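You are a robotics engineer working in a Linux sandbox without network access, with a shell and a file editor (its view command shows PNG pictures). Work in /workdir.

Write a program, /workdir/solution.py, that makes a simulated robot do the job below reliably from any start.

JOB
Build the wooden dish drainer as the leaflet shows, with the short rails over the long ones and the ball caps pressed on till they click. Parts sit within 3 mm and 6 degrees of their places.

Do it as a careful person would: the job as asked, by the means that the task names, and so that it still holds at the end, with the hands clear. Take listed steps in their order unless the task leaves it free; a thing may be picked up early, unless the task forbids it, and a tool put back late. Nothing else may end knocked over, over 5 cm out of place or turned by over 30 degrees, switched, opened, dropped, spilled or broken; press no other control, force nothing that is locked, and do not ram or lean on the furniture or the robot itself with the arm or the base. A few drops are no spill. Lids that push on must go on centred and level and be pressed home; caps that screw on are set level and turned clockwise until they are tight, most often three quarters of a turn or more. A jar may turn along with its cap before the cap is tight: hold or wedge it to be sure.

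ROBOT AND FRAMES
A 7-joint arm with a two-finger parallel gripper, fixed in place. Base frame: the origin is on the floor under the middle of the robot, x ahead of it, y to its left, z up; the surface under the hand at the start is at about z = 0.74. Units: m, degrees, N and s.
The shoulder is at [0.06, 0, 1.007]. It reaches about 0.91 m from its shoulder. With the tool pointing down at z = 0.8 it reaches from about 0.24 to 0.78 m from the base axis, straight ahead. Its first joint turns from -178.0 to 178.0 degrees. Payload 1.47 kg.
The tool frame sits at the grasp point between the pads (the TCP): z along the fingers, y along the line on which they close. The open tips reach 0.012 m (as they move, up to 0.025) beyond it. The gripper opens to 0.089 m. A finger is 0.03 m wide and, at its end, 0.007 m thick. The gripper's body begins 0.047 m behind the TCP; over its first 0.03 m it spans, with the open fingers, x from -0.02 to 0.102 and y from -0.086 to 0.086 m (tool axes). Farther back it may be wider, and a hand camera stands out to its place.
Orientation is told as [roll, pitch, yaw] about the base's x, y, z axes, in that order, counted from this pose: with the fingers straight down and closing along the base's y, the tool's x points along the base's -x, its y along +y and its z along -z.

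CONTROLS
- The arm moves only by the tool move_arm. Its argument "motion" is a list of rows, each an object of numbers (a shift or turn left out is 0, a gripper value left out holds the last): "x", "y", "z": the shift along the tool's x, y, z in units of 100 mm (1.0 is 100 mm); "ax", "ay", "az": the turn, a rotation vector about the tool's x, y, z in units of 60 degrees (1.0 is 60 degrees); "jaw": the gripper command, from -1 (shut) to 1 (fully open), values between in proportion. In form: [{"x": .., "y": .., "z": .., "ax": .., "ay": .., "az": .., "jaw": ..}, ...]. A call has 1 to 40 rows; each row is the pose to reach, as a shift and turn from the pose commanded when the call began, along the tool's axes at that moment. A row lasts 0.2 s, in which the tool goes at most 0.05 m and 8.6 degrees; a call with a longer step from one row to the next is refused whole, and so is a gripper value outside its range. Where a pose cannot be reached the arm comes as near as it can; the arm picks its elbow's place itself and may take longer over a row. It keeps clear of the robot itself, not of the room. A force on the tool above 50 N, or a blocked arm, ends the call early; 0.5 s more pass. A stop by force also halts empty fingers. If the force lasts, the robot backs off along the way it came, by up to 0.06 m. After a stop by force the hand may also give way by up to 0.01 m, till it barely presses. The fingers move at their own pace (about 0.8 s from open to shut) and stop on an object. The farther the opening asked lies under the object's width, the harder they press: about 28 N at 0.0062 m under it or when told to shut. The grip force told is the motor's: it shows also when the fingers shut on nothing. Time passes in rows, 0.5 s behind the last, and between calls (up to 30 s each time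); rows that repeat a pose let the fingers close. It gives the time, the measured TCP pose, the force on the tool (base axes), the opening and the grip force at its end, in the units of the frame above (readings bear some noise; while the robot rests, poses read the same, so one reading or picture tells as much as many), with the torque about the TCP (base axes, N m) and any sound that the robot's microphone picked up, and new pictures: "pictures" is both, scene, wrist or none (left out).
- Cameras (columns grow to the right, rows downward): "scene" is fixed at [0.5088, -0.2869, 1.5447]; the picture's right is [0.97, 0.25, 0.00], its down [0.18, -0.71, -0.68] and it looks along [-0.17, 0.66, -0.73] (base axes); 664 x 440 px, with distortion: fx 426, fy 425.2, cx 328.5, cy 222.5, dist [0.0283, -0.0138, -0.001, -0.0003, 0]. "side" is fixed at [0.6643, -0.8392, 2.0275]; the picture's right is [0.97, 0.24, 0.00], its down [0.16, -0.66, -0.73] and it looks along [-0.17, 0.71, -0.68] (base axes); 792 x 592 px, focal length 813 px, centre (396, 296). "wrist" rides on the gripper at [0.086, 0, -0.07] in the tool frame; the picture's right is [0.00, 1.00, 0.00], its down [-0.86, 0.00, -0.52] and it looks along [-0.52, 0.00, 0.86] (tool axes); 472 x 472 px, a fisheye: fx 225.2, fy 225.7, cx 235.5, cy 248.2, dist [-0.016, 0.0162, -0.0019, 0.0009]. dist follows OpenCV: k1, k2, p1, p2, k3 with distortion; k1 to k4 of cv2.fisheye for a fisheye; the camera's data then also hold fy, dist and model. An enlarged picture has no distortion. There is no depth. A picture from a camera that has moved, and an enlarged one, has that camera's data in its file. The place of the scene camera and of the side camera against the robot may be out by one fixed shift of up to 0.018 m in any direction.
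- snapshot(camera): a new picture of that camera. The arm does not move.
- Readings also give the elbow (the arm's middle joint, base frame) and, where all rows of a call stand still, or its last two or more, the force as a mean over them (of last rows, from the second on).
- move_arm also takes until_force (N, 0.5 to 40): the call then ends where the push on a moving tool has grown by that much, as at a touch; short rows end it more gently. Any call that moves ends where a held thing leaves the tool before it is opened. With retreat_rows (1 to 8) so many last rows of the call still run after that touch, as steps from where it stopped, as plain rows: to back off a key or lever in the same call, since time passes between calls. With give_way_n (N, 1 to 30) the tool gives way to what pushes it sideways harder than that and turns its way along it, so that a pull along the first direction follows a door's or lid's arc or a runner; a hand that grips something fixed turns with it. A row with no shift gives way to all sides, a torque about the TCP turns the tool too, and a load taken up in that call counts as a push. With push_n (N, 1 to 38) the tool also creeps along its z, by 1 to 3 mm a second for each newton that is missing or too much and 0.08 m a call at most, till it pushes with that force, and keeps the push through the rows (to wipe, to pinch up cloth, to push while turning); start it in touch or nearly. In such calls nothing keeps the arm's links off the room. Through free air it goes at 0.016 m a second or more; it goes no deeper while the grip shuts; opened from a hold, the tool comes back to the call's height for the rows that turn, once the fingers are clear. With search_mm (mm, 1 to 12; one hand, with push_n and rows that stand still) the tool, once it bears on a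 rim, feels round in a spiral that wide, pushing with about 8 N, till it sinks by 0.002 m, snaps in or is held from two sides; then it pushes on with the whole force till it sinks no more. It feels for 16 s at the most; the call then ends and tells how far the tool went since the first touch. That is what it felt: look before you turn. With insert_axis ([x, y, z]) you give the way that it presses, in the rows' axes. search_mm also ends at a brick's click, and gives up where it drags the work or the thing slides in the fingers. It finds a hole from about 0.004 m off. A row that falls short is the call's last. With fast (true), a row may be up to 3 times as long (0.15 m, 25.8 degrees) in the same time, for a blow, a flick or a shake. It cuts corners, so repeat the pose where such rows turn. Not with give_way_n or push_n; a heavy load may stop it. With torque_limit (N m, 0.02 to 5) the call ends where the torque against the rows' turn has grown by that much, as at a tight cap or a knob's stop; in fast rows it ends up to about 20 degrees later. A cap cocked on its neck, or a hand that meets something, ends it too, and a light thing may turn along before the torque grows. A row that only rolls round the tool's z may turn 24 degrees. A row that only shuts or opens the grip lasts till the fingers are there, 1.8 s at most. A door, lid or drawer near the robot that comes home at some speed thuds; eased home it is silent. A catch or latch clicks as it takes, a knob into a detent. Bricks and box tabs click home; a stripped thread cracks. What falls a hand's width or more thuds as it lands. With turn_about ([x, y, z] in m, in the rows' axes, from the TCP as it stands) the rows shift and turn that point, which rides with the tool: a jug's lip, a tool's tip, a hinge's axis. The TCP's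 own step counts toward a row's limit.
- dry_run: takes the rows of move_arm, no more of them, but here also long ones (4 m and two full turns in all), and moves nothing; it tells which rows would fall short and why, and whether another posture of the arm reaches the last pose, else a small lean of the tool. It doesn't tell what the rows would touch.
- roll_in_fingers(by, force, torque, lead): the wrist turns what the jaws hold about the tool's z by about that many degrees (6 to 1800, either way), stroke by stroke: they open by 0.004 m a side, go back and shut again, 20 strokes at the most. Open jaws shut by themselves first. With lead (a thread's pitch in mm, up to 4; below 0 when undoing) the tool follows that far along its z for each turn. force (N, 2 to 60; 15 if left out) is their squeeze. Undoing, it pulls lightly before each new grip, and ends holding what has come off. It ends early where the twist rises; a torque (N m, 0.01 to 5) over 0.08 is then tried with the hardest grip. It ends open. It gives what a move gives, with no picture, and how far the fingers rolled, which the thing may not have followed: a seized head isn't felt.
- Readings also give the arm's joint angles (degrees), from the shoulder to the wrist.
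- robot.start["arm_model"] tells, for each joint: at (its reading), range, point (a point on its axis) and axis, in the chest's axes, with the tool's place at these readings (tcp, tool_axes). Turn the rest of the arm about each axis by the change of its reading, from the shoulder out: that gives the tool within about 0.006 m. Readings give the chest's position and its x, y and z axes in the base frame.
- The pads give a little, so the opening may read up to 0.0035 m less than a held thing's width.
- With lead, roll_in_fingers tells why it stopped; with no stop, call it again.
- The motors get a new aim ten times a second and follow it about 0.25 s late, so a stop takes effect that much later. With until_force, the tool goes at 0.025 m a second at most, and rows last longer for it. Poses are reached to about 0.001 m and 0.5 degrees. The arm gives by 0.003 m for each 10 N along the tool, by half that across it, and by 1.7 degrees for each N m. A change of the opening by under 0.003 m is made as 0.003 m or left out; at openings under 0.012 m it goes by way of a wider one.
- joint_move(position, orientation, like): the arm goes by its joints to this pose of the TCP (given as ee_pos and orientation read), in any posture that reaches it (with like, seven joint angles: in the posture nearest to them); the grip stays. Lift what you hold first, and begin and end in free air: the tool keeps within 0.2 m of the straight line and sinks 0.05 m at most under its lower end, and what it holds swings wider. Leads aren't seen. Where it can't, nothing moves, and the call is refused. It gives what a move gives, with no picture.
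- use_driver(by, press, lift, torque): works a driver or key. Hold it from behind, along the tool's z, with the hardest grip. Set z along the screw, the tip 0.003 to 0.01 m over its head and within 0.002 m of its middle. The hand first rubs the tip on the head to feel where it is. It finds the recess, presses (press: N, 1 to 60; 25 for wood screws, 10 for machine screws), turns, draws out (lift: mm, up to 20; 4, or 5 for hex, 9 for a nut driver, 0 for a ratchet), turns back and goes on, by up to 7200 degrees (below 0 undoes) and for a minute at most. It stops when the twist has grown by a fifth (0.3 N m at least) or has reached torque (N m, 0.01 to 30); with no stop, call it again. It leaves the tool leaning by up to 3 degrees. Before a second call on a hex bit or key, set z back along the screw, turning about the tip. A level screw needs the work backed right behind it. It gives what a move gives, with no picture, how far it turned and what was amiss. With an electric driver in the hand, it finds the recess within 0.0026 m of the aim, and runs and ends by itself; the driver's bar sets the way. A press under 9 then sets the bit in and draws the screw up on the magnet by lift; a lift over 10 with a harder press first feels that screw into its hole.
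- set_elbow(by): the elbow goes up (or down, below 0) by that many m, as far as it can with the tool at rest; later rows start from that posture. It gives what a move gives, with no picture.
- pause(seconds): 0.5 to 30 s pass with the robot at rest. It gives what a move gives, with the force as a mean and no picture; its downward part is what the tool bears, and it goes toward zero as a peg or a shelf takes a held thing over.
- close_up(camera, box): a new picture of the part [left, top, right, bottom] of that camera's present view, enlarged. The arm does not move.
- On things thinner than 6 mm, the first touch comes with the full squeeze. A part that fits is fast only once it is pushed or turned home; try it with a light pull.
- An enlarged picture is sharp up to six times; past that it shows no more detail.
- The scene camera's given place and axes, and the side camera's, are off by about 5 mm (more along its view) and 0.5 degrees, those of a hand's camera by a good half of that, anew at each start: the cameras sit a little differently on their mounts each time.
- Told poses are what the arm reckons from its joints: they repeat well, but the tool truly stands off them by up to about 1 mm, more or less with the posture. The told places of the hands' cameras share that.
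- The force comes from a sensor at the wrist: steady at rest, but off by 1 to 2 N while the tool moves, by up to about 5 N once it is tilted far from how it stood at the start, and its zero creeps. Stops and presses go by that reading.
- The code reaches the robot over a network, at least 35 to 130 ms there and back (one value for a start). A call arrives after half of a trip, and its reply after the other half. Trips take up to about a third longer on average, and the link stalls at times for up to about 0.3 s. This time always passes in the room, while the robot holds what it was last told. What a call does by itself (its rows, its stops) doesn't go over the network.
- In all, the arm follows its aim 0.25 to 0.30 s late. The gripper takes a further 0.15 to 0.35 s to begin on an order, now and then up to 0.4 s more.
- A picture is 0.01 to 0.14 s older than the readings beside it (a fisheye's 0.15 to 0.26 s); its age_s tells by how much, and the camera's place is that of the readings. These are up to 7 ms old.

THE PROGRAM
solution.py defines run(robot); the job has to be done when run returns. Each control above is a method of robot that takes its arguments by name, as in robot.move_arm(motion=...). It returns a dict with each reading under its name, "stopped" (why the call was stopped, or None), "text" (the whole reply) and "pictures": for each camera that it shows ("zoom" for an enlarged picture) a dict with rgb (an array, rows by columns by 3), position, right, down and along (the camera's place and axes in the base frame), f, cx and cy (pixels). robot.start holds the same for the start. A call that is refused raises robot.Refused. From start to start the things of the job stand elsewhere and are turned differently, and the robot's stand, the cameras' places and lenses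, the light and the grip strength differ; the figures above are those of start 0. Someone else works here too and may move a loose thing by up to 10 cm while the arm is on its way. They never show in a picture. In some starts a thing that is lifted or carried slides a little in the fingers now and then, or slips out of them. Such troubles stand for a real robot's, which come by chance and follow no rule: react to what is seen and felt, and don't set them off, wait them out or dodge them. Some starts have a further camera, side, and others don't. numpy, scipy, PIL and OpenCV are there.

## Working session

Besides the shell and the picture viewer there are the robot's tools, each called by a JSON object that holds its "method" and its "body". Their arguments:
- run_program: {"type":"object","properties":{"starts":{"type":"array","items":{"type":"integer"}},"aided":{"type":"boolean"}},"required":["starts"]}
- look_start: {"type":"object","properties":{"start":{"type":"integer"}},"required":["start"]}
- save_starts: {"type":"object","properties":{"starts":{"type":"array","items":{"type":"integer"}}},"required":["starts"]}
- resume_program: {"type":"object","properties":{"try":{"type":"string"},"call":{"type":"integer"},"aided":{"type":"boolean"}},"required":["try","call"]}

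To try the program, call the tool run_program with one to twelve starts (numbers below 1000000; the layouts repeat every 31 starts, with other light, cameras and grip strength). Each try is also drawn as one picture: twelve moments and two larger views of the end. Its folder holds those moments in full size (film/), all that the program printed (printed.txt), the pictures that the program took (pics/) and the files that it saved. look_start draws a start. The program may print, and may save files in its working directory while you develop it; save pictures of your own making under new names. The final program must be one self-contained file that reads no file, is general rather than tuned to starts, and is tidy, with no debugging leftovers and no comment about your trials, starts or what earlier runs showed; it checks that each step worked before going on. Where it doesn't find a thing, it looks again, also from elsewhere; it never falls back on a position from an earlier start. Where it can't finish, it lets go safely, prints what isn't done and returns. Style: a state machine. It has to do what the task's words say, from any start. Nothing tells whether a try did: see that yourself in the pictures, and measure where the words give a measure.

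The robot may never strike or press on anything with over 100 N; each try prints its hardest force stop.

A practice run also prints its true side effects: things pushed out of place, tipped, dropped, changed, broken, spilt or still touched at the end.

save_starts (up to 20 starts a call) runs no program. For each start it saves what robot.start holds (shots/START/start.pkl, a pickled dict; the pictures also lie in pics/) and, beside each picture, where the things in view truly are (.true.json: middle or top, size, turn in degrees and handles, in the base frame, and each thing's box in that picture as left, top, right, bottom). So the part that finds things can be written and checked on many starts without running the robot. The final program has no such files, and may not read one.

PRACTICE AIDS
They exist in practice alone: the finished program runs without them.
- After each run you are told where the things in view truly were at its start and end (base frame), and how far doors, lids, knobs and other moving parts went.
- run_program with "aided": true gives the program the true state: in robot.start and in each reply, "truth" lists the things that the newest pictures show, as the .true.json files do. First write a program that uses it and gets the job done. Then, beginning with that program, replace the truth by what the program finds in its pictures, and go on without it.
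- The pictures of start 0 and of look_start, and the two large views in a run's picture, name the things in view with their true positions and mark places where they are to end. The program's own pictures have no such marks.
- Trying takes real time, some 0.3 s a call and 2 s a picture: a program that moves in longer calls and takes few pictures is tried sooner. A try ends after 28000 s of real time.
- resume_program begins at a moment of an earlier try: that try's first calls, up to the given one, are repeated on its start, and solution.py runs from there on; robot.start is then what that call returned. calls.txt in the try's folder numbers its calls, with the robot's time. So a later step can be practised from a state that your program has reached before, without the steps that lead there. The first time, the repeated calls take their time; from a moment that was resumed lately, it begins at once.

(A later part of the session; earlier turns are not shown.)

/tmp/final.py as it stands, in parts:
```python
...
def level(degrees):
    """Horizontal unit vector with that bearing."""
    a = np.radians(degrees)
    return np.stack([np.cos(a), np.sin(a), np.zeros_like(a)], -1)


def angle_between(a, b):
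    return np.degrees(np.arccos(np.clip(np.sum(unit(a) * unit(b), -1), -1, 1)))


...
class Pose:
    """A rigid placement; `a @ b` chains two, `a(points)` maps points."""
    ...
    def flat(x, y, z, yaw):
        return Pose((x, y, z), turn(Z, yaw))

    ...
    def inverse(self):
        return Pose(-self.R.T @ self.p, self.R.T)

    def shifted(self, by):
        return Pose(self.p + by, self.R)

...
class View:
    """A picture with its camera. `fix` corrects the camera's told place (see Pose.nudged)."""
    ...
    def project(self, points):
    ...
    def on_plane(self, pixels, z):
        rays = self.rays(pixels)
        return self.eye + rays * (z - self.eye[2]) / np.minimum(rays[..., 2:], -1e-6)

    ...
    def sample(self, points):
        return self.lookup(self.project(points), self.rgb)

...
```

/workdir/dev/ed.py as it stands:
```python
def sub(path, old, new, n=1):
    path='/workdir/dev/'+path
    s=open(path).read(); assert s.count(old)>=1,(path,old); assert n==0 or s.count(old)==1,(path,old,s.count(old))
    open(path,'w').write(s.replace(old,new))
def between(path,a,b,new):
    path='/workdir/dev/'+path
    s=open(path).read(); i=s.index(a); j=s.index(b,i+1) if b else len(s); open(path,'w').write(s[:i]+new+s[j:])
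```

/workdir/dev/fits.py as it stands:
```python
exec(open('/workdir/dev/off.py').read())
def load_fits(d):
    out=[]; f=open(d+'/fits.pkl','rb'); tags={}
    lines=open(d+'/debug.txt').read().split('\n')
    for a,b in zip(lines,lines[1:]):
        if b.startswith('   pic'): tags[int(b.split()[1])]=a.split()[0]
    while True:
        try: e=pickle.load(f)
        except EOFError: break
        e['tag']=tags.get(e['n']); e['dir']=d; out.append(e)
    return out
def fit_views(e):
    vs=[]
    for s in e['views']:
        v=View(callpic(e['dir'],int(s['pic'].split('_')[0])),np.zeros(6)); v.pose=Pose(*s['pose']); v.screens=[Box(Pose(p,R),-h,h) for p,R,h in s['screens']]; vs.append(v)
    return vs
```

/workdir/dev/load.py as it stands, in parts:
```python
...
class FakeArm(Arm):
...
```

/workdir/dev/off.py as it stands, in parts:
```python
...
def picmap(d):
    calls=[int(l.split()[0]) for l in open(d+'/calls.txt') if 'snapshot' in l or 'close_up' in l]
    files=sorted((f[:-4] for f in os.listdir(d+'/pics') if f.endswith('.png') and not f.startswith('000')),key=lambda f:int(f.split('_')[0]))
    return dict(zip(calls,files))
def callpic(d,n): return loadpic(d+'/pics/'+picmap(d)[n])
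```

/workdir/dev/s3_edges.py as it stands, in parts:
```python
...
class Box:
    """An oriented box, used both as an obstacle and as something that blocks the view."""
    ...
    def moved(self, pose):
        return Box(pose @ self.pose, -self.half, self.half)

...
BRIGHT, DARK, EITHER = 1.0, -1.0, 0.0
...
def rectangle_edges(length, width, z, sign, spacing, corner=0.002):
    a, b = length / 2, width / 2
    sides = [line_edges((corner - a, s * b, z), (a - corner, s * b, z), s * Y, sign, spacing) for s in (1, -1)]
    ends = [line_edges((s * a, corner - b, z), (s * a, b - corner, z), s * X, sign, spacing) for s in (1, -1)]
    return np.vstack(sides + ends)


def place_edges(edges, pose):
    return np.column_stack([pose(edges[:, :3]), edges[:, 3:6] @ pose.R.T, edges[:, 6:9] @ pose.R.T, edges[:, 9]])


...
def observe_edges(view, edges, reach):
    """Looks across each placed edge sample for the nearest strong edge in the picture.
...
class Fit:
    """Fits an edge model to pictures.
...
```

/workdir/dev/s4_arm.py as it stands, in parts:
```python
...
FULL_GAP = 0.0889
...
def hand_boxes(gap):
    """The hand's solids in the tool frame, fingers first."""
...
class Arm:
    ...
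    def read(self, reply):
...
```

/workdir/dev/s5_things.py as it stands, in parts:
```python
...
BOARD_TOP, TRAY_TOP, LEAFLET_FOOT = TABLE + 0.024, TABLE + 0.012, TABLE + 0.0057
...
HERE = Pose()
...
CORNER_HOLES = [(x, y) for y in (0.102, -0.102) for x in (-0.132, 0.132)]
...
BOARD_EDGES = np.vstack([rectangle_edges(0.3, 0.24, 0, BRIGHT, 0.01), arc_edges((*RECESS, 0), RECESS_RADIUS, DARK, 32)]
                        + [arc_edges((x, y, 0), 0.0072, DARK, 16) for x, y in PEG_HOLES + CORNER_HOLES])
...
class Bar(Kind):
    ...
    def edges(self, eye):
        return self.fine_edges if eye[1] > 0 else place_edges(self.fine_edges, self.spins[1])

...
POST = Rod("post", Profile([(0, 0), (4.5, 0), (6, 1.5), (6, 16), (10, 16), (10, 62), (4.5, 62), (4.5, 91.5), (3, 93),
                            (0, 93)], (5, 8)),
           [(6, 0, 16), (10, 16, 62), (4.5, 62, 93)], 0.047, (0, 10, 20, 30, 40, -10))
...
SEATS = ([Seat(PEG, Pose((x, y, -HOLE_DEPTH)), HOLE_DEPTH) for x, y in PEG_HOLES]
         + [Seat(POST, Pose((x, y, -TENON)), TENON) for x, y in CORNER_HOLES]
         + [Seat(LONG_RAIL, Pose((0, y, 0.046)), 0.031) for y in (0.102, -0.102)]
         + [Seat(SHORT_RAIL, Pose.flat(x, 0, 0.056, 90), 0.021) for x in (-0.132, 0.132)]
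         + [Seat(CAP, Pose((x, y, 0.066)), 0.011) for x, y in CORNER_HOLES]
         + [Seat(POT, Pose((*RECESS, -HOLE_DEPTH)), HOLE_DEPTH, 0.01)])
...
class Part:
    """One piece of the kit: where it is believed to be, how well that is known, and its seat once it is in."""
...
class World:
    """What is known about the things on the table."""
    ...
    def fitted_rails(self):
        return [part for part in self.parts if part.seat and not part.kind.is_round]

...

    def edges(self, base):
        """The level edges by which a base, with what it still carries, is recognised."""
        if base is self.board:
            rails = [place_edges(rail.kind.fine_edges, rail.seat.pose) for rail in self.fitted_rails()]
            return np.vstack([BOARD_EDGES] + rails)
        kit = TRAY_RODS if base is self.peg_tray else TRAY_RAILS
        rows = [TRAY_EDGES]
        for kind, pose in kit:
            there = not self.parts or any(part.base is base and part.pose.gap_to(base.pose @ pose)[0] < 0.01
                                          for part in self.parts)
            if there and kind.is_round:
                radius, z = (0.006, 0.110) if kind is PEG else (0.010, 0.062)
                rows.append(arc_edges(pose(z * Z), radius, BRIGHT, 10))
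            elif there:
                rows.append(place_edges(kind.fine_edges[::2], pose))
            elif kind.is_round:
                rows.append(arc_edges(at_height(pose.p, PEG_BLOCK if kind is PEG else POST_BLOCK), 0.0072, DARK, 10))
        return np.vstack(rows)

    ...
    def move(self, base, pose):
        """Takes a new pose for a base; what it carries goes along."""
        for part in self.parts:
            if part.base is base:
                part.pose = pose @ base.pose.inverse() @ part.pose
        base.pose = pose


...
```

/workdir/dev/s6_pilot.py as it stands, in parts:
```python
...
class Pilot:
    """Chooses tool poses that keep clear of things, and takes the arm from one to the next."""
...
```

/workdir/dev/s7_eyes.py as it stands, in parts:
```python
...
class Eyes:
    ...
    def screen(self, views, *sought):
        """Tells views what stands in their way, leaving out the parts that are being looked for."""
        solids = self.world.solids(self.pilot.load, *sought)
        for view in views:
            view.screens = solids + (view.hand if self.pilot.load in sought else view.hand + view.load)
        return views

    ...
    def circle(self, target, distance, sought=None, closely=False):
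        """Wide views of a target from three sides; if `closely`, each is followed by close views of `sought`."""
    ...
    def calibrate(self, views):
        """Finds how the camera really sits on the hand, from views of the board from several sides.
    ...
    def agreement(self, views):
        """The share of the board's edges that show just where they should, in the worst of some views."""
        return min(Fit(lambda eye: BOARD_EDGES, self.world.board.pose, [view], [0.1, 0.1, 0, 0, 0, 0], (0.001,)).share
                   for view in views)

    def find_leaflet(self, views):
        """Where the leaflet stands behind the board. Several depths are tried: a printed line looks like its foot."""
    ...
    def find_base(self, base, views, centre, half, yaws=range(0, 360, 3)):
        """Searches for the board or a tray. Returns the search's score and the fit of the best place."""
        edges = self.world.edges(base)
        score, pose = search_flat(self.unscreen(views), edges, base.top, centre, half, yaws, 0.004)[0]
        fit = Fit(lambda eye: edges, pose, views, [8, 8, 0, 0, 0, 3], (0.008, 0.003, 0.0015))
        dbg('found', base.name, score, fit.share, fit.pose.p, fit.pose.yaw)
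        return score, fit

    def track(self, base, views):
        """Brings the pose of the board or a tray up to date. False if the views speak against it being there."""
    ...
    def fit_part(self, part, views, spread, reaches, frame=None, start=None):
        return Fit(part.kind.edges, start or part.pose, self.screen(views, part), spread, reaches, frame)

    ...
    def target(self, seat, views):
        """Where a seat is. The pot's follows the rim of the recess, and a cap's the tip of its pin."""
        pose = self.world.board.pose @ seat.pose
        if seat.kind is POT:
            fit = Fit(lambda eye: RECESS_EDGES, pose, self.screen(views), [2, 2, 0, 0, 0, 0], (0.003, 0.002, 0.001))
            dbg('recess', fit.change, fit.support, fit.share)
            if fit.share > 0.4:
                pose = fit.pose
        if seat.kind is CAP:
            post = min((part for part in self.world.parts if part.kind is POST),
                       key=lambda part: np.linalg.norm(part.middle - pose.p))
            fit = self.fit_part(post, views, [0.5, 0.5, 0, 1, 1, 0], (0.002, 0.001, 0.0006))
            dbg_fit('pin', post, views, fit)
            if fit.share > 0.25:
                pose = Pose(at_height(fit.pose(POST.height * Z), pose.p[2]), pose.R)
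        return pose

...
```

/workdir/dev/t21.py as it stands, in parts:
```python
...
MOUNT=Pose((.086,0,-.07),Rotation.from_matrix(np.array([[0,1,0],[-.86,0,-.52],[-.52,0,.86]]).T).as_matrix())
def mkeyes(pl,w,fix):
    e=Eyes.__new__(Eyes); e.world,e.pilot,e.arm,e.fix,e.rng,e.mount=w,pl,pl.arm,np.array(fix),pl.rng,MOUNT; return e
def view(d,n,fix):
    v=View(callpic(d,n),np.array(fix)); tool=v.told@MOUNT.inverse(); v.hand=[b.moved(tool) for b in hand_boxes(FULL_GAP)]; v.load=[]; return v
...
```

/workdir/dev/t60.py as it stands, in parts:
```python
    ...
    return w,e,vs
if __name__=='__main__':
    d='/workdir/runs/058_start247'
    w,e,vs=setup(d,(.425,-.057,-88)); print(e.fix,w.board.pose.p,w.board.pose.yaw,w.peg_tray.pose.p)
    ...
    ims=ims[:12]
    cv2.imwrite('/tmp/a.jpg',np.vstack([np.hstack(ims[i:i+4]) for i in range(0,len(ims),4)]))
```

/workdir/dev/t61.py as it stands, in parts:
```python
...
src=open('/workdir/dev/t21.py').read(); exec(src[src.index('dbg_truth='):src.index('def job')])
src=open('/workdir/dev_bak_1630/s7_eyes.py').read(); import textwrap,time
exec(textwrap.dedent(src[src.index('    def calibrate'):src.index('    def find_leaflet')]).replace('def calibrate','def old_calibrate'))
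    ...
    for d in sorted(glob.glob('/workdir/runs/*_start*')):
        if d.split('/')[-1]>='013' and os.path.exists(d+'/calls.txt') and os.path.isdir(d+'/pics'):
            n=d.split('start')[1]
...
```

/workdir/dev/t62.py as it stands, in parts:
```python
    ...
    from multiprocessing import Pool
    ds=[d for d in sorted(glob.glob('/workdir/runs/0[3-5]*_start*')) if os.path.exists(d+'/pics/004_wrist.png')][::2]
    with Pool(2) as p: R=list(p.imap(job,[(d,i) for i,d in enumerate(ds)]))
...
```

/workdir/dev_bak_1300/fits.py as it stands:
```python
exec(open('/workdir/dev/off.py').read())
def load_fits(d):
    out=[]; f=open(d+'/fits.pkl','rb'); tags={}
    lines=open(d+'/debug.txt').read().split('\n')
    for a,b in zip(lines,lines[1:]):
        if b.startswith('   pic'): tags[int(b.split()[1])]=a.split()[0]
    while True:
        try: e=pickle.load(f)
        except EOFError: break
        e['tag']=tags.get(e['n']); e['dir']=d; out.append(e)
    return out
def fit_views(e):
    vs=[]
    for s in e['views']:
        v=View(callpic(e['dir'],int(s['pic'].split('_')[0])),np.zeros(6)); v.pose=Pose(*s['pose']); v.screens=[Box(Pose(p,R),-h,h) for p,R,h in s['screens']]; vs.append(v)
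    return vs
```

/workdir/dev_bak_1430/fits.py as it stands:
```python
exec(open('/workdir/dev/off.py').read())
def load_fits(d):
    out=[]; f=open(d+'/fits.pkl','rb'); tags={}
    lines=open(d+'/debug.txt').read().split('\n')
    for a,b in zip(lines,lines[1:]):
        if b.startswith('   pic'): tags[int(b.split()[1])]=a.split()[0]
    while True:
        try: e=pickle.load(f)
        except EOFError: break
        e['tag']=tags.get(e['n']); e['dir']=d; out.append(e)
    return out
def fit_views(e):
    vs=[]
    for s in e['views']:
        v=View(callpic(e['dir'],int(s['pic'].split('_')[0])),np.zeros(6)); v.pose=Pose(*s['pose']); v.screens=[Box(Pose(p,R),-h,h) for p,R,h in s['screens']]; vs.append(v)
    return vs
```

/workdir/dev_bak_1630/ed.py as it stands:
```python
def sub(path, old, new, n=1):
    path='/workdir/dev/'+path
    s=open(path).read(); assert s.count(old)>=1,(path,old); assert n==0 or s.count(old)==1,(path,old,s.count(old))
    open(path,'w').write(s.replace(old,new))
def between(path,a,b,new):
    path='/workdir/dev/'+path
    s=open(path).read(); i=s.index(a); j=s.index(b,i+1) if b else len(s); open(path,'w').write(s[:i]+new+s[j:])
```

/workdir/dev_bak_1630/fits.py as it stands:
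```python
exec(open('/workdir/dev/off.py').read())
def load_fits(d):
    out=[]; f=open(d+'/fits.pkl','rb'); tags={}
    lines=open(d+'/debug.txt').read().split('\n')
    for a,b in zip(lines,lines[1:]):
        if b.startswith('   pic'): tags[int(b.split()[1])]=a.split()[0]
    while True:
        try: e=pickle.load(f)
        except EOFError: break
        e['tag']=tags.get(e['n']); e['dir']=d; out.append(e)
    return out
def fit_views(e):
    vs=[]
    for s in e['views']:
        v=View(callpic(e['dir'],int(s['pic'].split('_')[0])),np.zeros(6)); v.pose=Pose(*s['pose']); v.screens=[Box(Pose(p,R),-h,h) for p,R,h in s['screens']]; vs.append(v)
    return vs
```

```bash
cd /workdir && cat > dev/t63.py <<'E'
# offline: cap alignments of a tidy run
src=open('/workdir/dev/t60.py').read(); exec(src[:src.index("if __name__=='__main__':\n    d=")])
d='/workdir/runs/059_start227'
pm=sorted(picmap(d))[:10]
w=World(); w.board.pose=Pose.flat(.531,.138,BOARD_TOP,-98); pl=Pilot(FakeArm(),w); e=mkeyes(pl,w,np.zeros(6))
vs=[view(d,c,np.zeros(6)) for c in pm[1:]]; e.calibrate(vs); print(e.fix,w.board.pose.p,w.board.pose.yaw,e.agreement(vs[3:]))
w.leaflet=e.find_leaflet(vs[:3])
for s in SEATS[:14]:
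    p=Part(s.kind,w.board.pose@s.pose,w.board); p.seat=s; w.parts.append(p)
B0=w.board.pose; seat=SEATS[14]; ims=[]
def vw(c):
    v=View(callpic(d,c),e.fix); tool=v.told@MOUNT.inverse(); v.hand=[b.moved(tool) for b in hand_boxes(.026)]; v.load=[]; v.tool=tool; return v
for c in (326,402,433,464,551,602,633,769):
    views=[vw(c+k) for k in range(3)]; tool=views[0].tool
    w.move(w.board,B0); ok=e.track(w.board,views); db=(w.board.pose.p-B0.p)*1000
    post=w.parts[6]
    fit=e.fit_part(post,views,[0.5,0.5,0,1,1,0],(0.002,0.001,0.0006))
    tip=fit.pose(POST.height*Z); nom=(B0@SEATS[6].pose)(POST.height*Z)
    print(c,'tool',tool.p.round(4),'lean',angle_between(tool.R[:,2],-Z).round(1),'board',ok,db.round(2),round(w.board.pose.yaw-B0.yaw,2),'pin',((tip-nom)*1000).round(2),fit.support,round(fit.share,2))
    v=views[1]; im=cv2.resize(np.clip(v.rgb[...,::-1]*1.6,0,255).astype(np.uint8),(470,470),interpolation=cv2.INTER_CUBIC); k=470/v.width
    E=POST.edges(fit.pose.inverse()(v.eye)); ins,seen,pts=observe_edges(v,place_edges(E,fit.pose),.0006)
    for u,s_,i in zip((v.project(fit.pose(E[:,:3]))+.5)*k,seen,ins):
        if i: cv2.circle(im,(int(u[0]),int(u[1])),1,(0,255,255) if s_ else (0,0,255),-1)
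    cv2.putText(im,str(c),(4,20),0,.7,(0,255,255),2); ims.append(im)
cv2.imwrite('/tmp/a.jpg',np.vstack([np.hstack(ims[i:i+4]) for i in range(0,len(ims),4)]),[1,92])
E
python3 dev/t63.py
```

```text
[ 1.16992617 -0.84912696 -4.52035614 -0.26468247 -0.18709618 -0.3717816 ] [0.53068948 0.13736322 0.764     ] -98.2492278358245 0.5289855072463768
326 tool [0.628  0.2444 0.8959] lean 0.4 board True [3.21 1.39 0.  ] -0.44 pin [ 3.2   0.83 -0.  ] 38 0.32
402 tool [0.6333 0.2463 0.8955] lean 0.2 board True [3.56 0.95 0.  ] -0.44 pin [ 5.8   0.35 -0.01] 38 0.32
433 tool [0.6395 0.2478 0.8963] lean 0.6 board True [3.6  2.47 0.  ] -0.74 pin [ 4.81  1.48 -0.  ] 33 0.27
464 tool [0.6403 0.2484 0.8962] lean 1.0 board True [ 0.11 -0.46  0.  ] 0.2 pin [-0.07 -0.3  -0.  ] 95 0.72
551 tool [0.6362 0.2431 0.895 ] lean 0.4 board True [3.12 1.11 0.  ] -0.26 pin [ 2.67  1.14 -0.  ] 31 0.24
602 tool [0.6358 0.2465 0.8954] lean 0.1 board True [-0.04 -0.11  0.  ] 0.1 pin [ 0.05  0.03 -0.  ] 97 0.77
633 tool [0.64   0.2481 0.8957] lean 0.7 board True [-0.07 -0.32  0.  ] 0.1 pin [ 0.04 -0.21 -0.  ] 95 0.71
769 tool [0.6329 0.2474 0.8953] lean 0.4 board True [3.22 1.46 0.  ] -0.78 pin [ 6.04  0.87 -0.01] 39 0.32
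```

View /tmp/a.jpg

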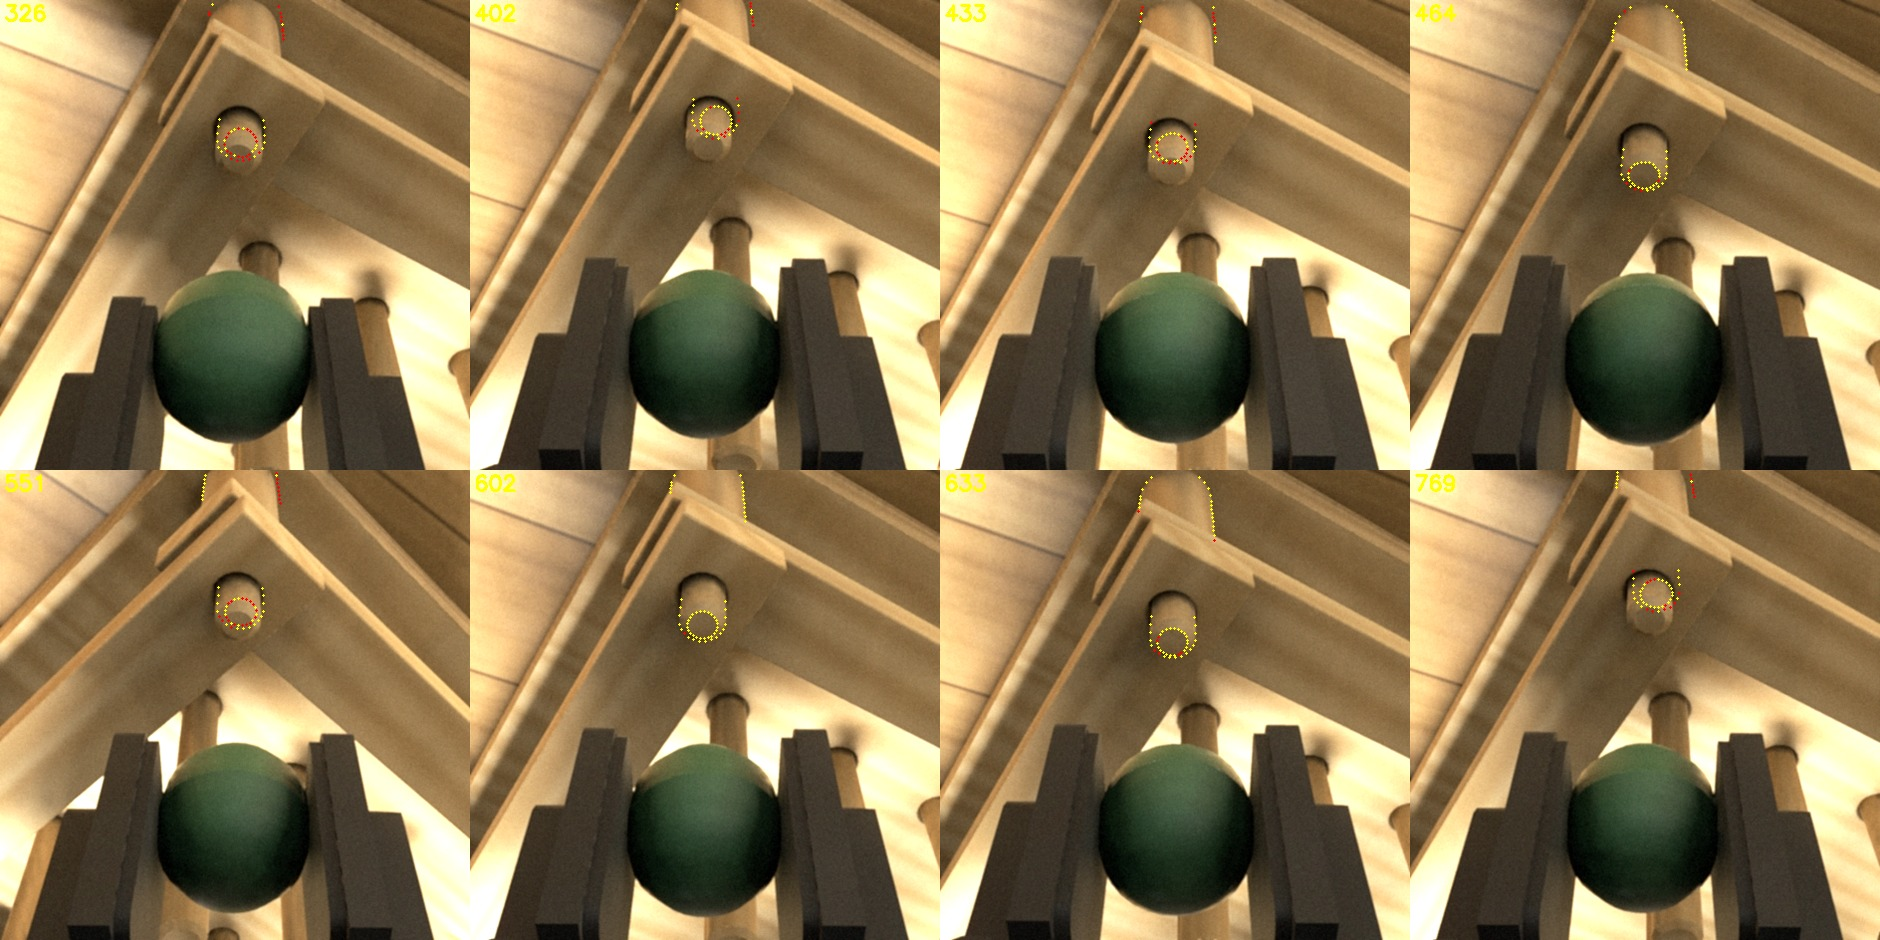

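```bash
cd /workdir; grep -h -m3 "^board" runs/044_start75/debug.txt; grep -h -m2 -A1 "^pin" runs/044_start75/debug.txt; python3 - <<'E'
import glob,re,numpy as np
n=0; sh=[]
for f in sorted(glob.glob('/workdir/runs/0[2-5]*/debug.txt')):
    st=''; out=[]
    for l in open(f):
        if l.startswith('=='): st=' '.join(l.split()[1:4])
        if l.startswith('board ['):
            v=np.array([float(x) for x in l[7:l.index(']')].split()]); r=l[l.index(']')+1:].split(); n+=1
            if np.hypot(*v[:2])>1.5: out.append(f"{st}: {v[:2].round(1)} {float(r[0]):.1f} {r[1]} {float(r[2]):.2f}")
        if l.startswith('pin'): sh.append((f.split('/')[-2],l.strip()))
    if out: print(f.split('/')[-2],' | '.join(out)[:400])
print(n,len(sh)); print(sh[0])
E
```

```text
board [ 0.0435 -0.0798  0.    ] -0.0075 1061 0.6525
board [-0.3178 -0.0855  0.    ] -0.0229 120 0.7453
board [0.1278 0.5154 0.    ] 0.033 463 0.5492
pin post [0.613  0.1315 0.748 ] [ 0.44 -0.68  0.    0.03 -0.01  0.  ] 80 0.6667
   pic 73 tilt 0.0 TRUE-est [-0.9  0.5 -0.5] tilt 0 yaw -1.0
--
pin post [ 0.6129 -0.1327  0.748 ] [-0.21 -0.8   0.    0.06  0.    0.  ] 85 0.7203
   pic 81 tilt 0.1 TRUE-est [-0.8  0.7 -0.5] tilt 0 yaw -71.0
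024_start95 study ball cap: [ 1.4 -1.3] 0.0 96 0.69 | align ball cap: [-1.2  1. ] -0.1 182 0.47
024_start96 study ball cap: [ 1.6 -0.6] 0.1 48 0.75
024_start97 align ball cap: [1.  1.2] 0.1 288 0.56
025_start100 align ball cap: [-1.8  0. ] 0.1 257 0.68
025_start101 align long rail: [-0.9 -1.5] -0.2 74 0.97
025_start99 align long rail: [-1.8 -0.8] -0.0 317 0.70 | align short rail: [0.4 1.7] -0.0 182 0.63 | study ball cap: [-0.6 -1.5] -0.0 142 0.46 | align ball cap: [-0.3  2.2] -0.1 207 0.57
026_start99 align ball cap: [0.9 1.6] -0.4 123 0.31 | align ball cap: [-2.   1.1] 0.0 238 0.63
027_start99 align ball cap: [-1.3 -1.2] -0.2 119 0.33 | align ball cap: [-0.5  1.8] 0.2 232 0.63
028_start99 align ball cap: [ 2.  -0.5] 0.2 214 0.47 | align ball cap: [-2.4  1.5] -0.0 248 0.65
029_start99 study ball cap: [-1.7 -1.2] -0.1 110 0.48 | align ball cap: [ 1.4 -0.8] 0.2 126 0.52 | align ball cap: [-0.4  2.1] -0.1 211 0.58
030_start100 study ball cap: [ 0.6 -1.4] -0.1 121 0.79
032_start125 study ball cap: [1.5 0.4] -0.0 324 0.49 | align ball cap: [0.8 1.5] -0.2 167 0.46
032_start127 study ball cap: [ 1.8 -0.7] -0.0 93 0.75 | align ball cap: [-1.6  0.4] -0.0 185 0.59
033_start126 hunt ball cap: [1.8 0.5] -0.2 587 0.60
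033_start128 study ball cap: [-1.6  0.2] -0.1 84 0.51
033_start131 align ball cap: [-2.6  2.1] 0.6 178 0.55 | hunt ball cap: [ 2.  -1.9] -0.4 69 0.45
033_start132 align ball cap: [0.2 1.7] -0.1 255 0.68
033_start133 align short rail: [-0.   1.6] -0.1 215 0.70
034_start155 align peg 436.6: [-1.4 -1. ] 0.2 143 0.61
034_start157 study peg 341.9: [-1.6 -0.2] 0.0 450 0.55 | align post 1080.4: [1.2 1.2] -0.1 102 0.69 | hunt long rail: [-1.5 -0.8] 0.0 157 0.69 | align long rail: [1.3 1. ] 0.2 108 0.73 | hunt short rail: [-0.9  1.3] 0.1 224 0.61 | hunt short rail: [-0.9  1.4] -0.0 191 0.56 | study short rail: [ 0.7 -1.9] 0.1 469 0.55 | hunt short rail: [-0.5 -2. ] -0.0 165 0.47 | hunt short rail: [1.4 1.5] 0.1 675 0.59 | hunt 
034_start164 hunt long rail: [-1.5  1.4] 0.3 63 0.81
035_start15 hunt ball cap: [ 0.3 -1.8] 0.1 57 0.39 | align ball cap: [-1.2  1.8] -0.1 226 0.60 | hunt ball cap: [ 1.8 -0.2] -0.0 234 0.52
035_start19 study short rail: [1.7 0.2] -0.0 213 0.67 | align short rail: [-1.4 -0.6] -0.1 187 0.66 | align cutlery pot: [ 1.5 -0.2] -0.0 267 0.69
037_start43 align ball cap: [0.2 1.6] -0.0 167 0.48 | hunt ball cap: [ 1.  -1.1] 0.0 243 0.62
038_start164 align ball cap: [-1.6 -0.2] 0.1 236 0.58
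039_start157 study short rail: [ 1.5 -0.5] 0.2 88 0.68 | align ball cap: [1.  1.4] -0.0 289 0.50 | align ball cap: [-2.4 -1. ] 0.2 204 0.53 | hunt ball cap: [2.5 0.1] -0.1 156 0.54
040_start51 hunt long rail: [-1.7  0. ] -0.2 319 0.79 | align short rail: [-1.5  0.4] 0.2 172 0.60 | study ball cap: [ 1.3 -1. ] -0.0 156 0.53 | hunt ball cap: [-2.1  0.1] 0.0 716 0.57
043_start66 align peg 243.6: [-78.7  -1.6] 6.1 206 0.77 | hunt short rail: [  7.  -21.4] 11.4 833 0.57 | hunt cutlery pot: [ 1.1 -1.3] -0.1 388 0.61
043_start67 align peg 221.1: [-57.8  56.3] -3.1 193 0.81 | align short rail: [ 21.1 -55.5] -12.8 235 0.44
043_start68 align peg 216.6: [-18.3  60.8] 4.3 193 0.74
043_start69 align peg 219.3: [44.2 69.7] 5.2 223 0.82 | align short rail: [ 83.9 -19.7] 1.5 210 0.39
044_start75 hunt cutlery pot: [-0.8 -1.6] 0.2 359 0.78
044_start76 study ball cap: [-0.  -1.8] 0.2 242 0.47
044_start77 hunt ball cap: [ 0.8 -2.3] -0.2 512 0.66 | align ball cap: [-2.   1.1] -0.0 246 0.67
044_start78 hunt ball cap: [-1.3  0.8] 0.1 749 0.64 | hunt ball cap: [ 0.9 -1.7] -0.1 659 0.59
044_start79 study ball cap: [ 0.9 -1.4] -0.2 97 0.59 | align ball cap: [-1.   2.1] 0.2 210 0.42
050_start143 study peg 431.3: [ 1.  -1.2] 0.1 141 0.82 | hunt short rail: [-1.3  1.3] 0.2 320 0.54 | study ball cap: [1.6 3.4] -0.3 187 0.58 | study ball cap: [ 0.4 -4.5] 0.5 239 0.60 | align ball cap: [-1.   2.7] -0.2 217 0.45 | hunt ball cap: [-2.  -0.2] 0.0 605 0.62 | study ball cap: [ 0.5 -1.5] -0.2 463 0.41 | study ball cap: [ 1.6 -0.4] -0.1 440 0.40
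050_start150 study peg 622.1: [-0.7  1.3] -0.0 730 0.87
050_start153 hunt ball cap: [ 1.9 -0. ] -0.2 587 0.63
052_start138 study ball cap: [0.9 1.5] -0.2 145 0.75
053_start143 study ball cap: [ 1.1 -1.3] 0.4 165 0.63 | align ball cap: [-1.9  1.6] -0.1 171 0.45
3315 229
('023_start35', 'pin post [0.5282 0.2317 0.748 ] [ 0.07 -0.37  0.    0.23  0.08  0.  ] 96 0.8067')
```

```bash
cd /workdir && cat > dev/t64.py <<'E'
# offline: collects groups of views from the cap stage of recorded runs (board known from the survey)
src=open('/workdir/dev/t60.py').read(); exec(src[:src.index("if __name__=='__main__':\n    d=")])
def job(d):
    pm=picmap(d); calls=sorted(pm)
    v0=view(d,calls[0],np.zeros(6)); w=World(); pl=Pilot(FakeArm(),w); e=mkeyes(pl,w,np.zeros(6))
    s,fit=e.find_base(w.board,[v0],v0.on_plane(np.array([[236.,200.]]),BOARD_TOP)[0],.2); w.board.pose=fit.pose
    vs=[view(d,c,np.zeros(6)) for c in calls[1:10]]; e.calibrate(vs); B=w.board.pose; leaflet=e.find_leaflet(vs[:3])
    corners=B([(x,y,0) for x,y in CORNER_HOLES]); aligns=[]; wides=[]
    for c in calls[60:]:
        if 'wrist' not in pm[c]: continue
        v=view(d,c,e.fix); tool=v.told@MOUNT.inverse(); dist=np.linalg.norm((corners-tool.p)[:,:2],axis=1)
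        if c+2 in pm and c+1 in pm and 'zoom' in pm[c+2] and dist.min()<.04 and tool.p[2]<.91:
            px=v.sample(tool(np.array([[0,0,.01],[0,.003,.012],[0,-.003,.012],[0,0,.016]]))); g=np.nanmean(px[:,1]-np.maximum(px[:,0],px[:,2]))
            if g>4: aligns.append((c,int(dist.argmin()))); continue
        if aligns: wides.append(c)
    L={int(l.split()[0]):l.split()[3] for l in open(d+'/calls.txt')}
    groups=[]; cur=[]
    for c in wides:
        if cur and (c-cur[-1]>5 or len(cur)==3): groups.append(cur); cur=[]
        cur.append(c)
    groups=[g for g in groups+[cur] if len(g)==3]
    return dict(d=d,fix=e.fix,B=(B.p,B.R),leaflet=(leaflet.p,leaflet.R),aligns=aligns,groups=groups)
if __name__=='__main__':
    from multiprocessing import Pool
    ds=[d for d in sorted(glob.glob('/workdir/runs/0[2-9]*_start*')) if os.path.exists(d+'/pics/004_wrist.png') and d.split('/')[-1][:3] in ('024','025','032','033','035','037','045','046','056','058','059')]
    with Pool(2) as p: R=list(p.imap(job,ds))
    pickle.dump(R,open('/workdir/dev/capviews.pkl','wb')); print(len(R),sum(len(r['aligns']) for r in R),sum(len(r['groups']) for r in R))
E
time OMP_NUM_THREADS=1 python3 dev/t64.py
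```

```text
64 235 475
real	2m24.591s
user	4m25.719s
sys	0m3.941s
```

```bash
cd /workdir && cat > dev/t65.py <<'E'
# offline: board tracker variants in the cap stage
src=open('/workdir/dev/t60.py').read(); exec(src[:src.index("if __name__=='__main__':\n    d=")])
def world(r):
    w=World(); w.board.pose=Pose(*r['B']); w.leaflet=Pose(*r['leaflet']); pl=Pilot(FakeArm(),w); e=mkeyes(pl,w,r['fix'])
    for s in SEATS[:14]:
        p=Part(s.kind,w.board.pose@s.pose,w.board); p.seat=s; w.parts.append(p)
    return w,e
def vw(r,c,gap):
    v=View(callpic(r['d'],c),r['fix']); tool=v.told@MOUNT.inverse(); v.hand=[b.moved(tool) for b in hand_boxes(gap)]; v.load=[]; v.tool=tool
    if gap<.03: v.load=[b.moved(tool@Pose((0,0,.003))) for b in [Box(HERE,(-.013,)*3,(.013,)*3)]]
    return v
def rail_model(kind,eye,either,lower):
    E=kind.fine_edges.copy()
    if either: E[E[:,9]==BRIGHT,9]=EITHER
    if lower:
        L=rectangle_edges(kind.length,kind.width,0,EITHER,.005); E=np.vstack([E,L[np.sum((eye-L[:,:3])*L[:,6:9],1)>0]])
    return E
def track(e,views,posts,either,lower):
    w=e.world; base=w.board
    views=[v for v in views if np.linalg.norm((v.eye-base.pose.p)[:2])<.33]
    if not views: return None
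    sought=[p for p in w.parts if p.kind is POST] if posts else []
    def model(eye):
        rows=[BOARD_EDGES]+[place_edges(rail_model(r.kind,r.seat.pose.inverse()(eye),either,lower),r.seat.pose) for r in w.fitted_rails()]
        return np.vstack(rows+[place_edges(POST.edges(p.seat.pose.inverse()(eye)),p.seat.pose) for p in sought])
    fit=Fit(model,base.pose,e.screen(views,*sought),[1,1,0,0,0,.2],(.002,.001))
    if fit.in_sight<60: return None
    rivals=[Fit(model,base.pose,views,[8,8,0,0,0,3],(.005,.002,.001))]
    if rivals[0].share<.33: rivals.append(e.find_base(base,views,base.pose.p,.13,base.pose.yaw+np.arange(-60,61,3))[1])
    for r in rivals:
        if r.share>.22 and r.support>max(50,1.25*fit.support+10): fit=r
    return fit
V={'v0':(0,0,0),'posts':(1,0,0),'either':(0,1,0),'posts+either':(1,1,0),'all':(1,1,1)}
def job(r):
    w,e=world(r); B=w.board.pose; rng=np.random.default_rng(1); out=[]
    C=np.array([(x,y,0) for x,y in CORNER_HOLES])
    cases=[('align',[c,c+1,c+2],k,.026) for c,k in r['aligns']]+[('wide',g,None,FULL_GAP) for g in r['groups'][::3]]
    for tag,calls,k,gap in cases:
        views=[vw(r,c,gap) for c in calls]; a=level(rng.uniform(0,360))
        for off in (0,3):
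            for name,opt in V.items():
                w.move(w.board,B.shifted(a*off/1000)); f=track(e,views,*opt)
                if f is None: continue
                P=f.pose if f.share>.22 else w.board.pose
                err=np.linalg.norm(P(C)-B(C),axis=1)*1000
                out.append((tag,off,name,err[k] if k is not None else err.max(),f.share,r['d'][-12:],calls[0]))
    return out
if __name__=='__main__':
    from multiprocessing import Pool
    R=pickle.load(open('/workdir/dev/capviews.pkl','rb'))[::-1][:int(sys.argv[1])]
    with Pool(2) as p: O=[o for x in p.imap(job,R) for o in x]
    pickle.dump(O,open('/tmp/track.pkl','wb'))
    for tag in ('align','wide'):
        for off in (0,3):
            for name in V:
                E=np.array([o[3:5] for o in O if o[:3]==(tag,off,name)])
                print(tag,off,f'{name:13}',len(E),'err',np.percentile(E[:,0],[50,90,97,100]).round(2),'>2:',(E[:,0]>2).sum(),'share',np.percentile(E[:,1],[0,5,50]).round(2))
E
time OMP_NUM_THREADS=1 timeout 570 python3 dev/t65.py 24
```

```text
align 0 v0            91 err [1.   1.71 4.23 4.95] >2: 6 share [0.23 0.31 0.53]
align 0 posts         91 err [0.56 1.11 1.34 1.62] >2: 0 share [0.3  0.36 0.47]
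align 0 either        91 err [0.83 1.25 1.65 2.19] >2: 1 share [0.4  0.42 0.6 ]
align 0 posts+either  91 err [0.59 1.03 1.27 1.84] >2: 0 share [0.38 0.41 0.51]
align 0 all           91 err [0.65 1.03 1.31 1.87] >2: 0 share [0.39 0.42 0.52]
align 3 v0            91 err [1.26 2.47 4.72 4.87] >2: 13 share [0.23 0.26 0.5 ]
align 3 posts         91 err [1.15 2.19 2.73 3.16] >2: 10 share [0.21 0.3  0.43]
align 3 either        91 err [1.02 1.7  2.3  3.07] >2: 5 share [0.33 0.41 0.55]
align 3 posts+either  91 err [0.96 1.73 2.25 2.46] >2: 5 share [0.28 0.37 0.48]
align 3 all           91 err [1.06 1.91 2.13 2.32] >2: 7 share [0.31 0.36 0.48]
wide 0 v0            39 err [0.95 1.54 1.91 2.08] >2: 1 share [0.16 0.33 0.52]
wide 0 posts         44 err [0.84 1.47 1.92 2.01] >2: 1 share [0.19 0.26 0.42]
wide 0 either        39 err [1.02 1.58 1.79 1.82] >2: 0 share [0.36 0.4  0.59]
wide 0 posts+either  44 err [0.94 1.47 1.93 2.03] >2: 1 share [0.19 0.32 0.47]
wide 0 all           44 err [0.93 1.41 1.57 1.67] >2: 0 share [0.29 0.36 0.48]
wide 3 v0            37 err [1.28 2.18 2.91 3.  ] >2: 6 share [0.13 0.26 0.47]
wide 3 posts         44 err [ 1.43  3.3   4.35 80.75] >2: 11 share [0.19 0.24 0.36]
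wide 3 either        37 err [1.29 2.02 2.87 3.27] >2: 6 share [0.33 0.34 0.55]
wide 3 posts+either  44 err [1.46 3.14 3.79 4.67] >2: 11 share [0.19 0.28 0.4 ]
wide 3 all           45 err [1.52 3.01 3.73 4.67] >2: 12 share [0.22 0.28 0.4 ]
real	6m51.754s
user	13m9.507s
sys	0m20.320s
```

```bash
cd /workdir && python3 - <<'E'
exec(open('/workdir/dev/ed.py').read())
sub('s5_things.py','''    def edges(self, base):
        """The level edges by which a base, with what it still carries, is recognised."""
        if base is self.board:
            rails = [place_edges(rail.kind.fine_edges, rail.seat.pose) for rail in self.fitted_rails()]
            return np.vstack([BOARD_EDGES] + rails)
''','''    def edges(self, base, shaded=False):
        """The level edges by which a base, with what it still carries, is recognised.

        If `shaded`, the top of a fitted rail may be darker than its side.
        """
        if base is self.board:
            rails = [place_edges(rail.kind.fine_edges, rail.seat.pose) for rail in self.fitted_rails()]
            for rows in rails if shaded else ():
                rows[rows[:, 9] == BRIGHT, 9] = EITHER
            return np.vstack([BOARD_EDGES] + rails)
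''')
sub('s7_eyes.py','''        edges = self.world.edges(base)
        sought = [part''','''        edges = self.world.edges(base, shaded=True)
        sought = [part''')
sub('s7_eyes.py','''            fit = self.fit_part(post, views, [0.5, 0.5, 0, 1, 1, 0], (0.002, 0.001, 0.0006))
''','''            fit = max((self.fit_part(post, views, [0.5, 0.5, 0, 1, 1, 0], (0.002, 0.001, 0.0006),
                                     start=post.pose.shifted(shift))
                       for shift in (np.zeros(3), *0.0022 * level(np.arange(0, 360, 60)))), key=lambda fit: fit.support)
''')
E
cat > dev/t66.py <<'E'
# offline: pin fits from wrong priors, and tracking of a board that has moved
src=open('/workdir/dev/t65.py').read(); exec(src[:src.index("V={'v0'")])
def job(r):
    w,e=world(r); B=w.board.pose; rng=np.random.default_rng(1); out=[]
    for c,k in r['aligns']:
        views=[vw(r,c+i,.026) for i in range(3)]; a=level(rng.uniform(0,360)); post=w.parts[6+k]; seat=SEATS[14+k]
        w.move(w.board,B); ref=e.fit_part(post,views,[0.5,0.5,0,1,1,0],(0.002,0.001,0.0006)); tip=ref.pose(POST.height*Z)
        for off in (0,2,4):
            w.move(w.board,B.shifted(a*off/1000))
            old=e.fit_part(post,views,[0.5,0.5,0,1,1,0],(0.002,0.001,0.0006)); new=e.target(seat,views)
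            out.append((off,np.linalg.norm((old.pose(POST.height*Z)-tip)[:2])*1000,np.linalg.norm((new.p-tip)[:2])*1000,ref.share,r['d'][-12:],c))
    return out
if __name__=='__main__':
    from multiprocessing import Pool
    R=pickle.load(open('/workdir/dev/capviews.pkl','rb'))[::-1][:int(sys.argv[1])]
    with Pool(2) as p: O=[o for x in p.imap(job,R) for o in x]
    for off in (0,2,4):
        E=np.array([o[1:4] for o in O if o[0]==off]); print(off,len(E),'old',np.percentile(E[:,0],[50,90,97,100]).round(2),'new',np.percentile(E[:,1],[50,90,97,100]).round(2),'share',np.percentile(E[:,2],[0,5,50]).round(2))
    for o in O:
        if o[0]==0 and (o[2]>.4 or o[3]<.45): print(np.round(o[:4],2),*o[4:])
E
time OMP_NUM_THREADS=1 timeout 570 python3 dev/t66.py 64
```

```text
0 235 old [0. 0. 0. 0.] new [0.   0.03 0.17 3.39] share [0.   0.56 0.7 ]
2 235 old [0.29 1.86 2.26 2.75] new [0.01 0.03 0.46 3.07] share [0.   0.56 0.7 ]
4 235 old [3.48 5.51 5.76 6.01] new [0.39 5.72 6.1  7.56] share [0.   0.56 0.7 ]
[0.   0.   1.44 0.42] 058_start247 334
[0.   0.   0.45 0.36] 056_start229 517
[0.   0.   0.76 0.32] /035_start14 423
[0.   0.   1.75 0.51] 033_start128 313
[0.   0.   2.63 0.59] /024_start97 318
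[0.   0.   3.39 0.71] /024_start95 400
[0.   0.   2.22 0.  ] /024_start95 412
[0. 0. 0. 0.] /024_start94 456
[0. 0. 0. 0.] /024_start94 467
real	3m31.402s
user	6m50.946s
sys	0m0.737s
```

```bash
cd /workdir && cat > /tmp/p.py <<'E'
src=open('/workdir/dev/t65.py').read(); exec(src[:src.index("V={'v0'")])
R=pickle.load(open('/workdir/dev/capviews.pkl','rb')); ims=[]
for name,c in (('058_start247',334),('056_start229',517),('035_start14',423),('033_start128',313),('024_start97',318),('024_start95',400),('024_start95',412),('024_start94',456)):
    r=[r for r in R if r['d'].endswith(name)][0]; k=dict(r['aligns'])[c]; w,e=world(r); post=w.parts[6+k]
    views=[vw(r,c+i,.026) for i in range(3)]
    fits=[e.fit_part(post,views,[0.5,0.5,0,1,1,0],(0.002,0.001,0.0006),start=post.pose.shifted(s)) for s in (np.zeros(3),*0.0022*level(np.arange(0,360,60)))]
    print(name,[(f.support,int(f.in_sight)) for f in fits])
    v=views[1]; im=cv2.resize(np.clip(v.rgb[...,::-1]*1.3,0,255).astype(np.uint8),(940,940),interpolation=cv2.INTER_CUBIC); kk=940/v.width
    for f,col in ((fits[0],(255,0,0)),(max(fits,key=lambda f:f.support),(0,0,255))):
        E=POST.edges(f.pose.inverse()(v.eye)); ins,seen,pts=observe_edges(v,place_edges(E,f.pose),.0006)
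        for u,i in zip((v.project(f.pose(E[:,:3]))+.5)*kk,ins):
            if i: cv2.circle(im,(int(u[0]),int(u[1])),1,col,-1)
    im=im[40:490,245:695].copy(); cv2.putText(im,name,(4,20),0,.7,(0,255,255),2); ims.append(im)
cv2.imwrite('/tmp/a.jpg',np.vstack([np.hstack(ims[i:i+4]) for i in range(0,len(ims),4)]),[1,92])
E
python3 /tmp/p.py
```

```text
058_start247 [(25, 60), (28, 52), (39, 51), (24, 54), (20, 60), (34, 75), (23, 66)]
056_start229 [(46, 129), (80, 131), (40, 132), (42, 120), (25, 116), (26, 116), (47, 131)]
035_start14 [(46, 144), (94, 144), (43, 138), (44, 141), (32, 141), (61, 144), (63, 147)]
033_start128 [(46, 90), (52, 108), (39, 100), (35, 106), (24, 90), (18, 94), (27, 86)]
024_start97 [(20, 34), (16, 50), (41, 87), (24, 32), (12, 28), (6, 22), (16, 36)]
024_start95 [(15, 21), (2, 9), (15, 21), (20, 53), (21, 52), (12, 24), (5, 21)]
024_start95 [(0, 0), (0, 0), (0, 0), (6, 9), (5, 15), (4, 9), (0, 0)]
024_start94 [(0, 0), (0, 0), (0, 0), (0, 0), (0, 0), (0, 0), (0, 0)]
```

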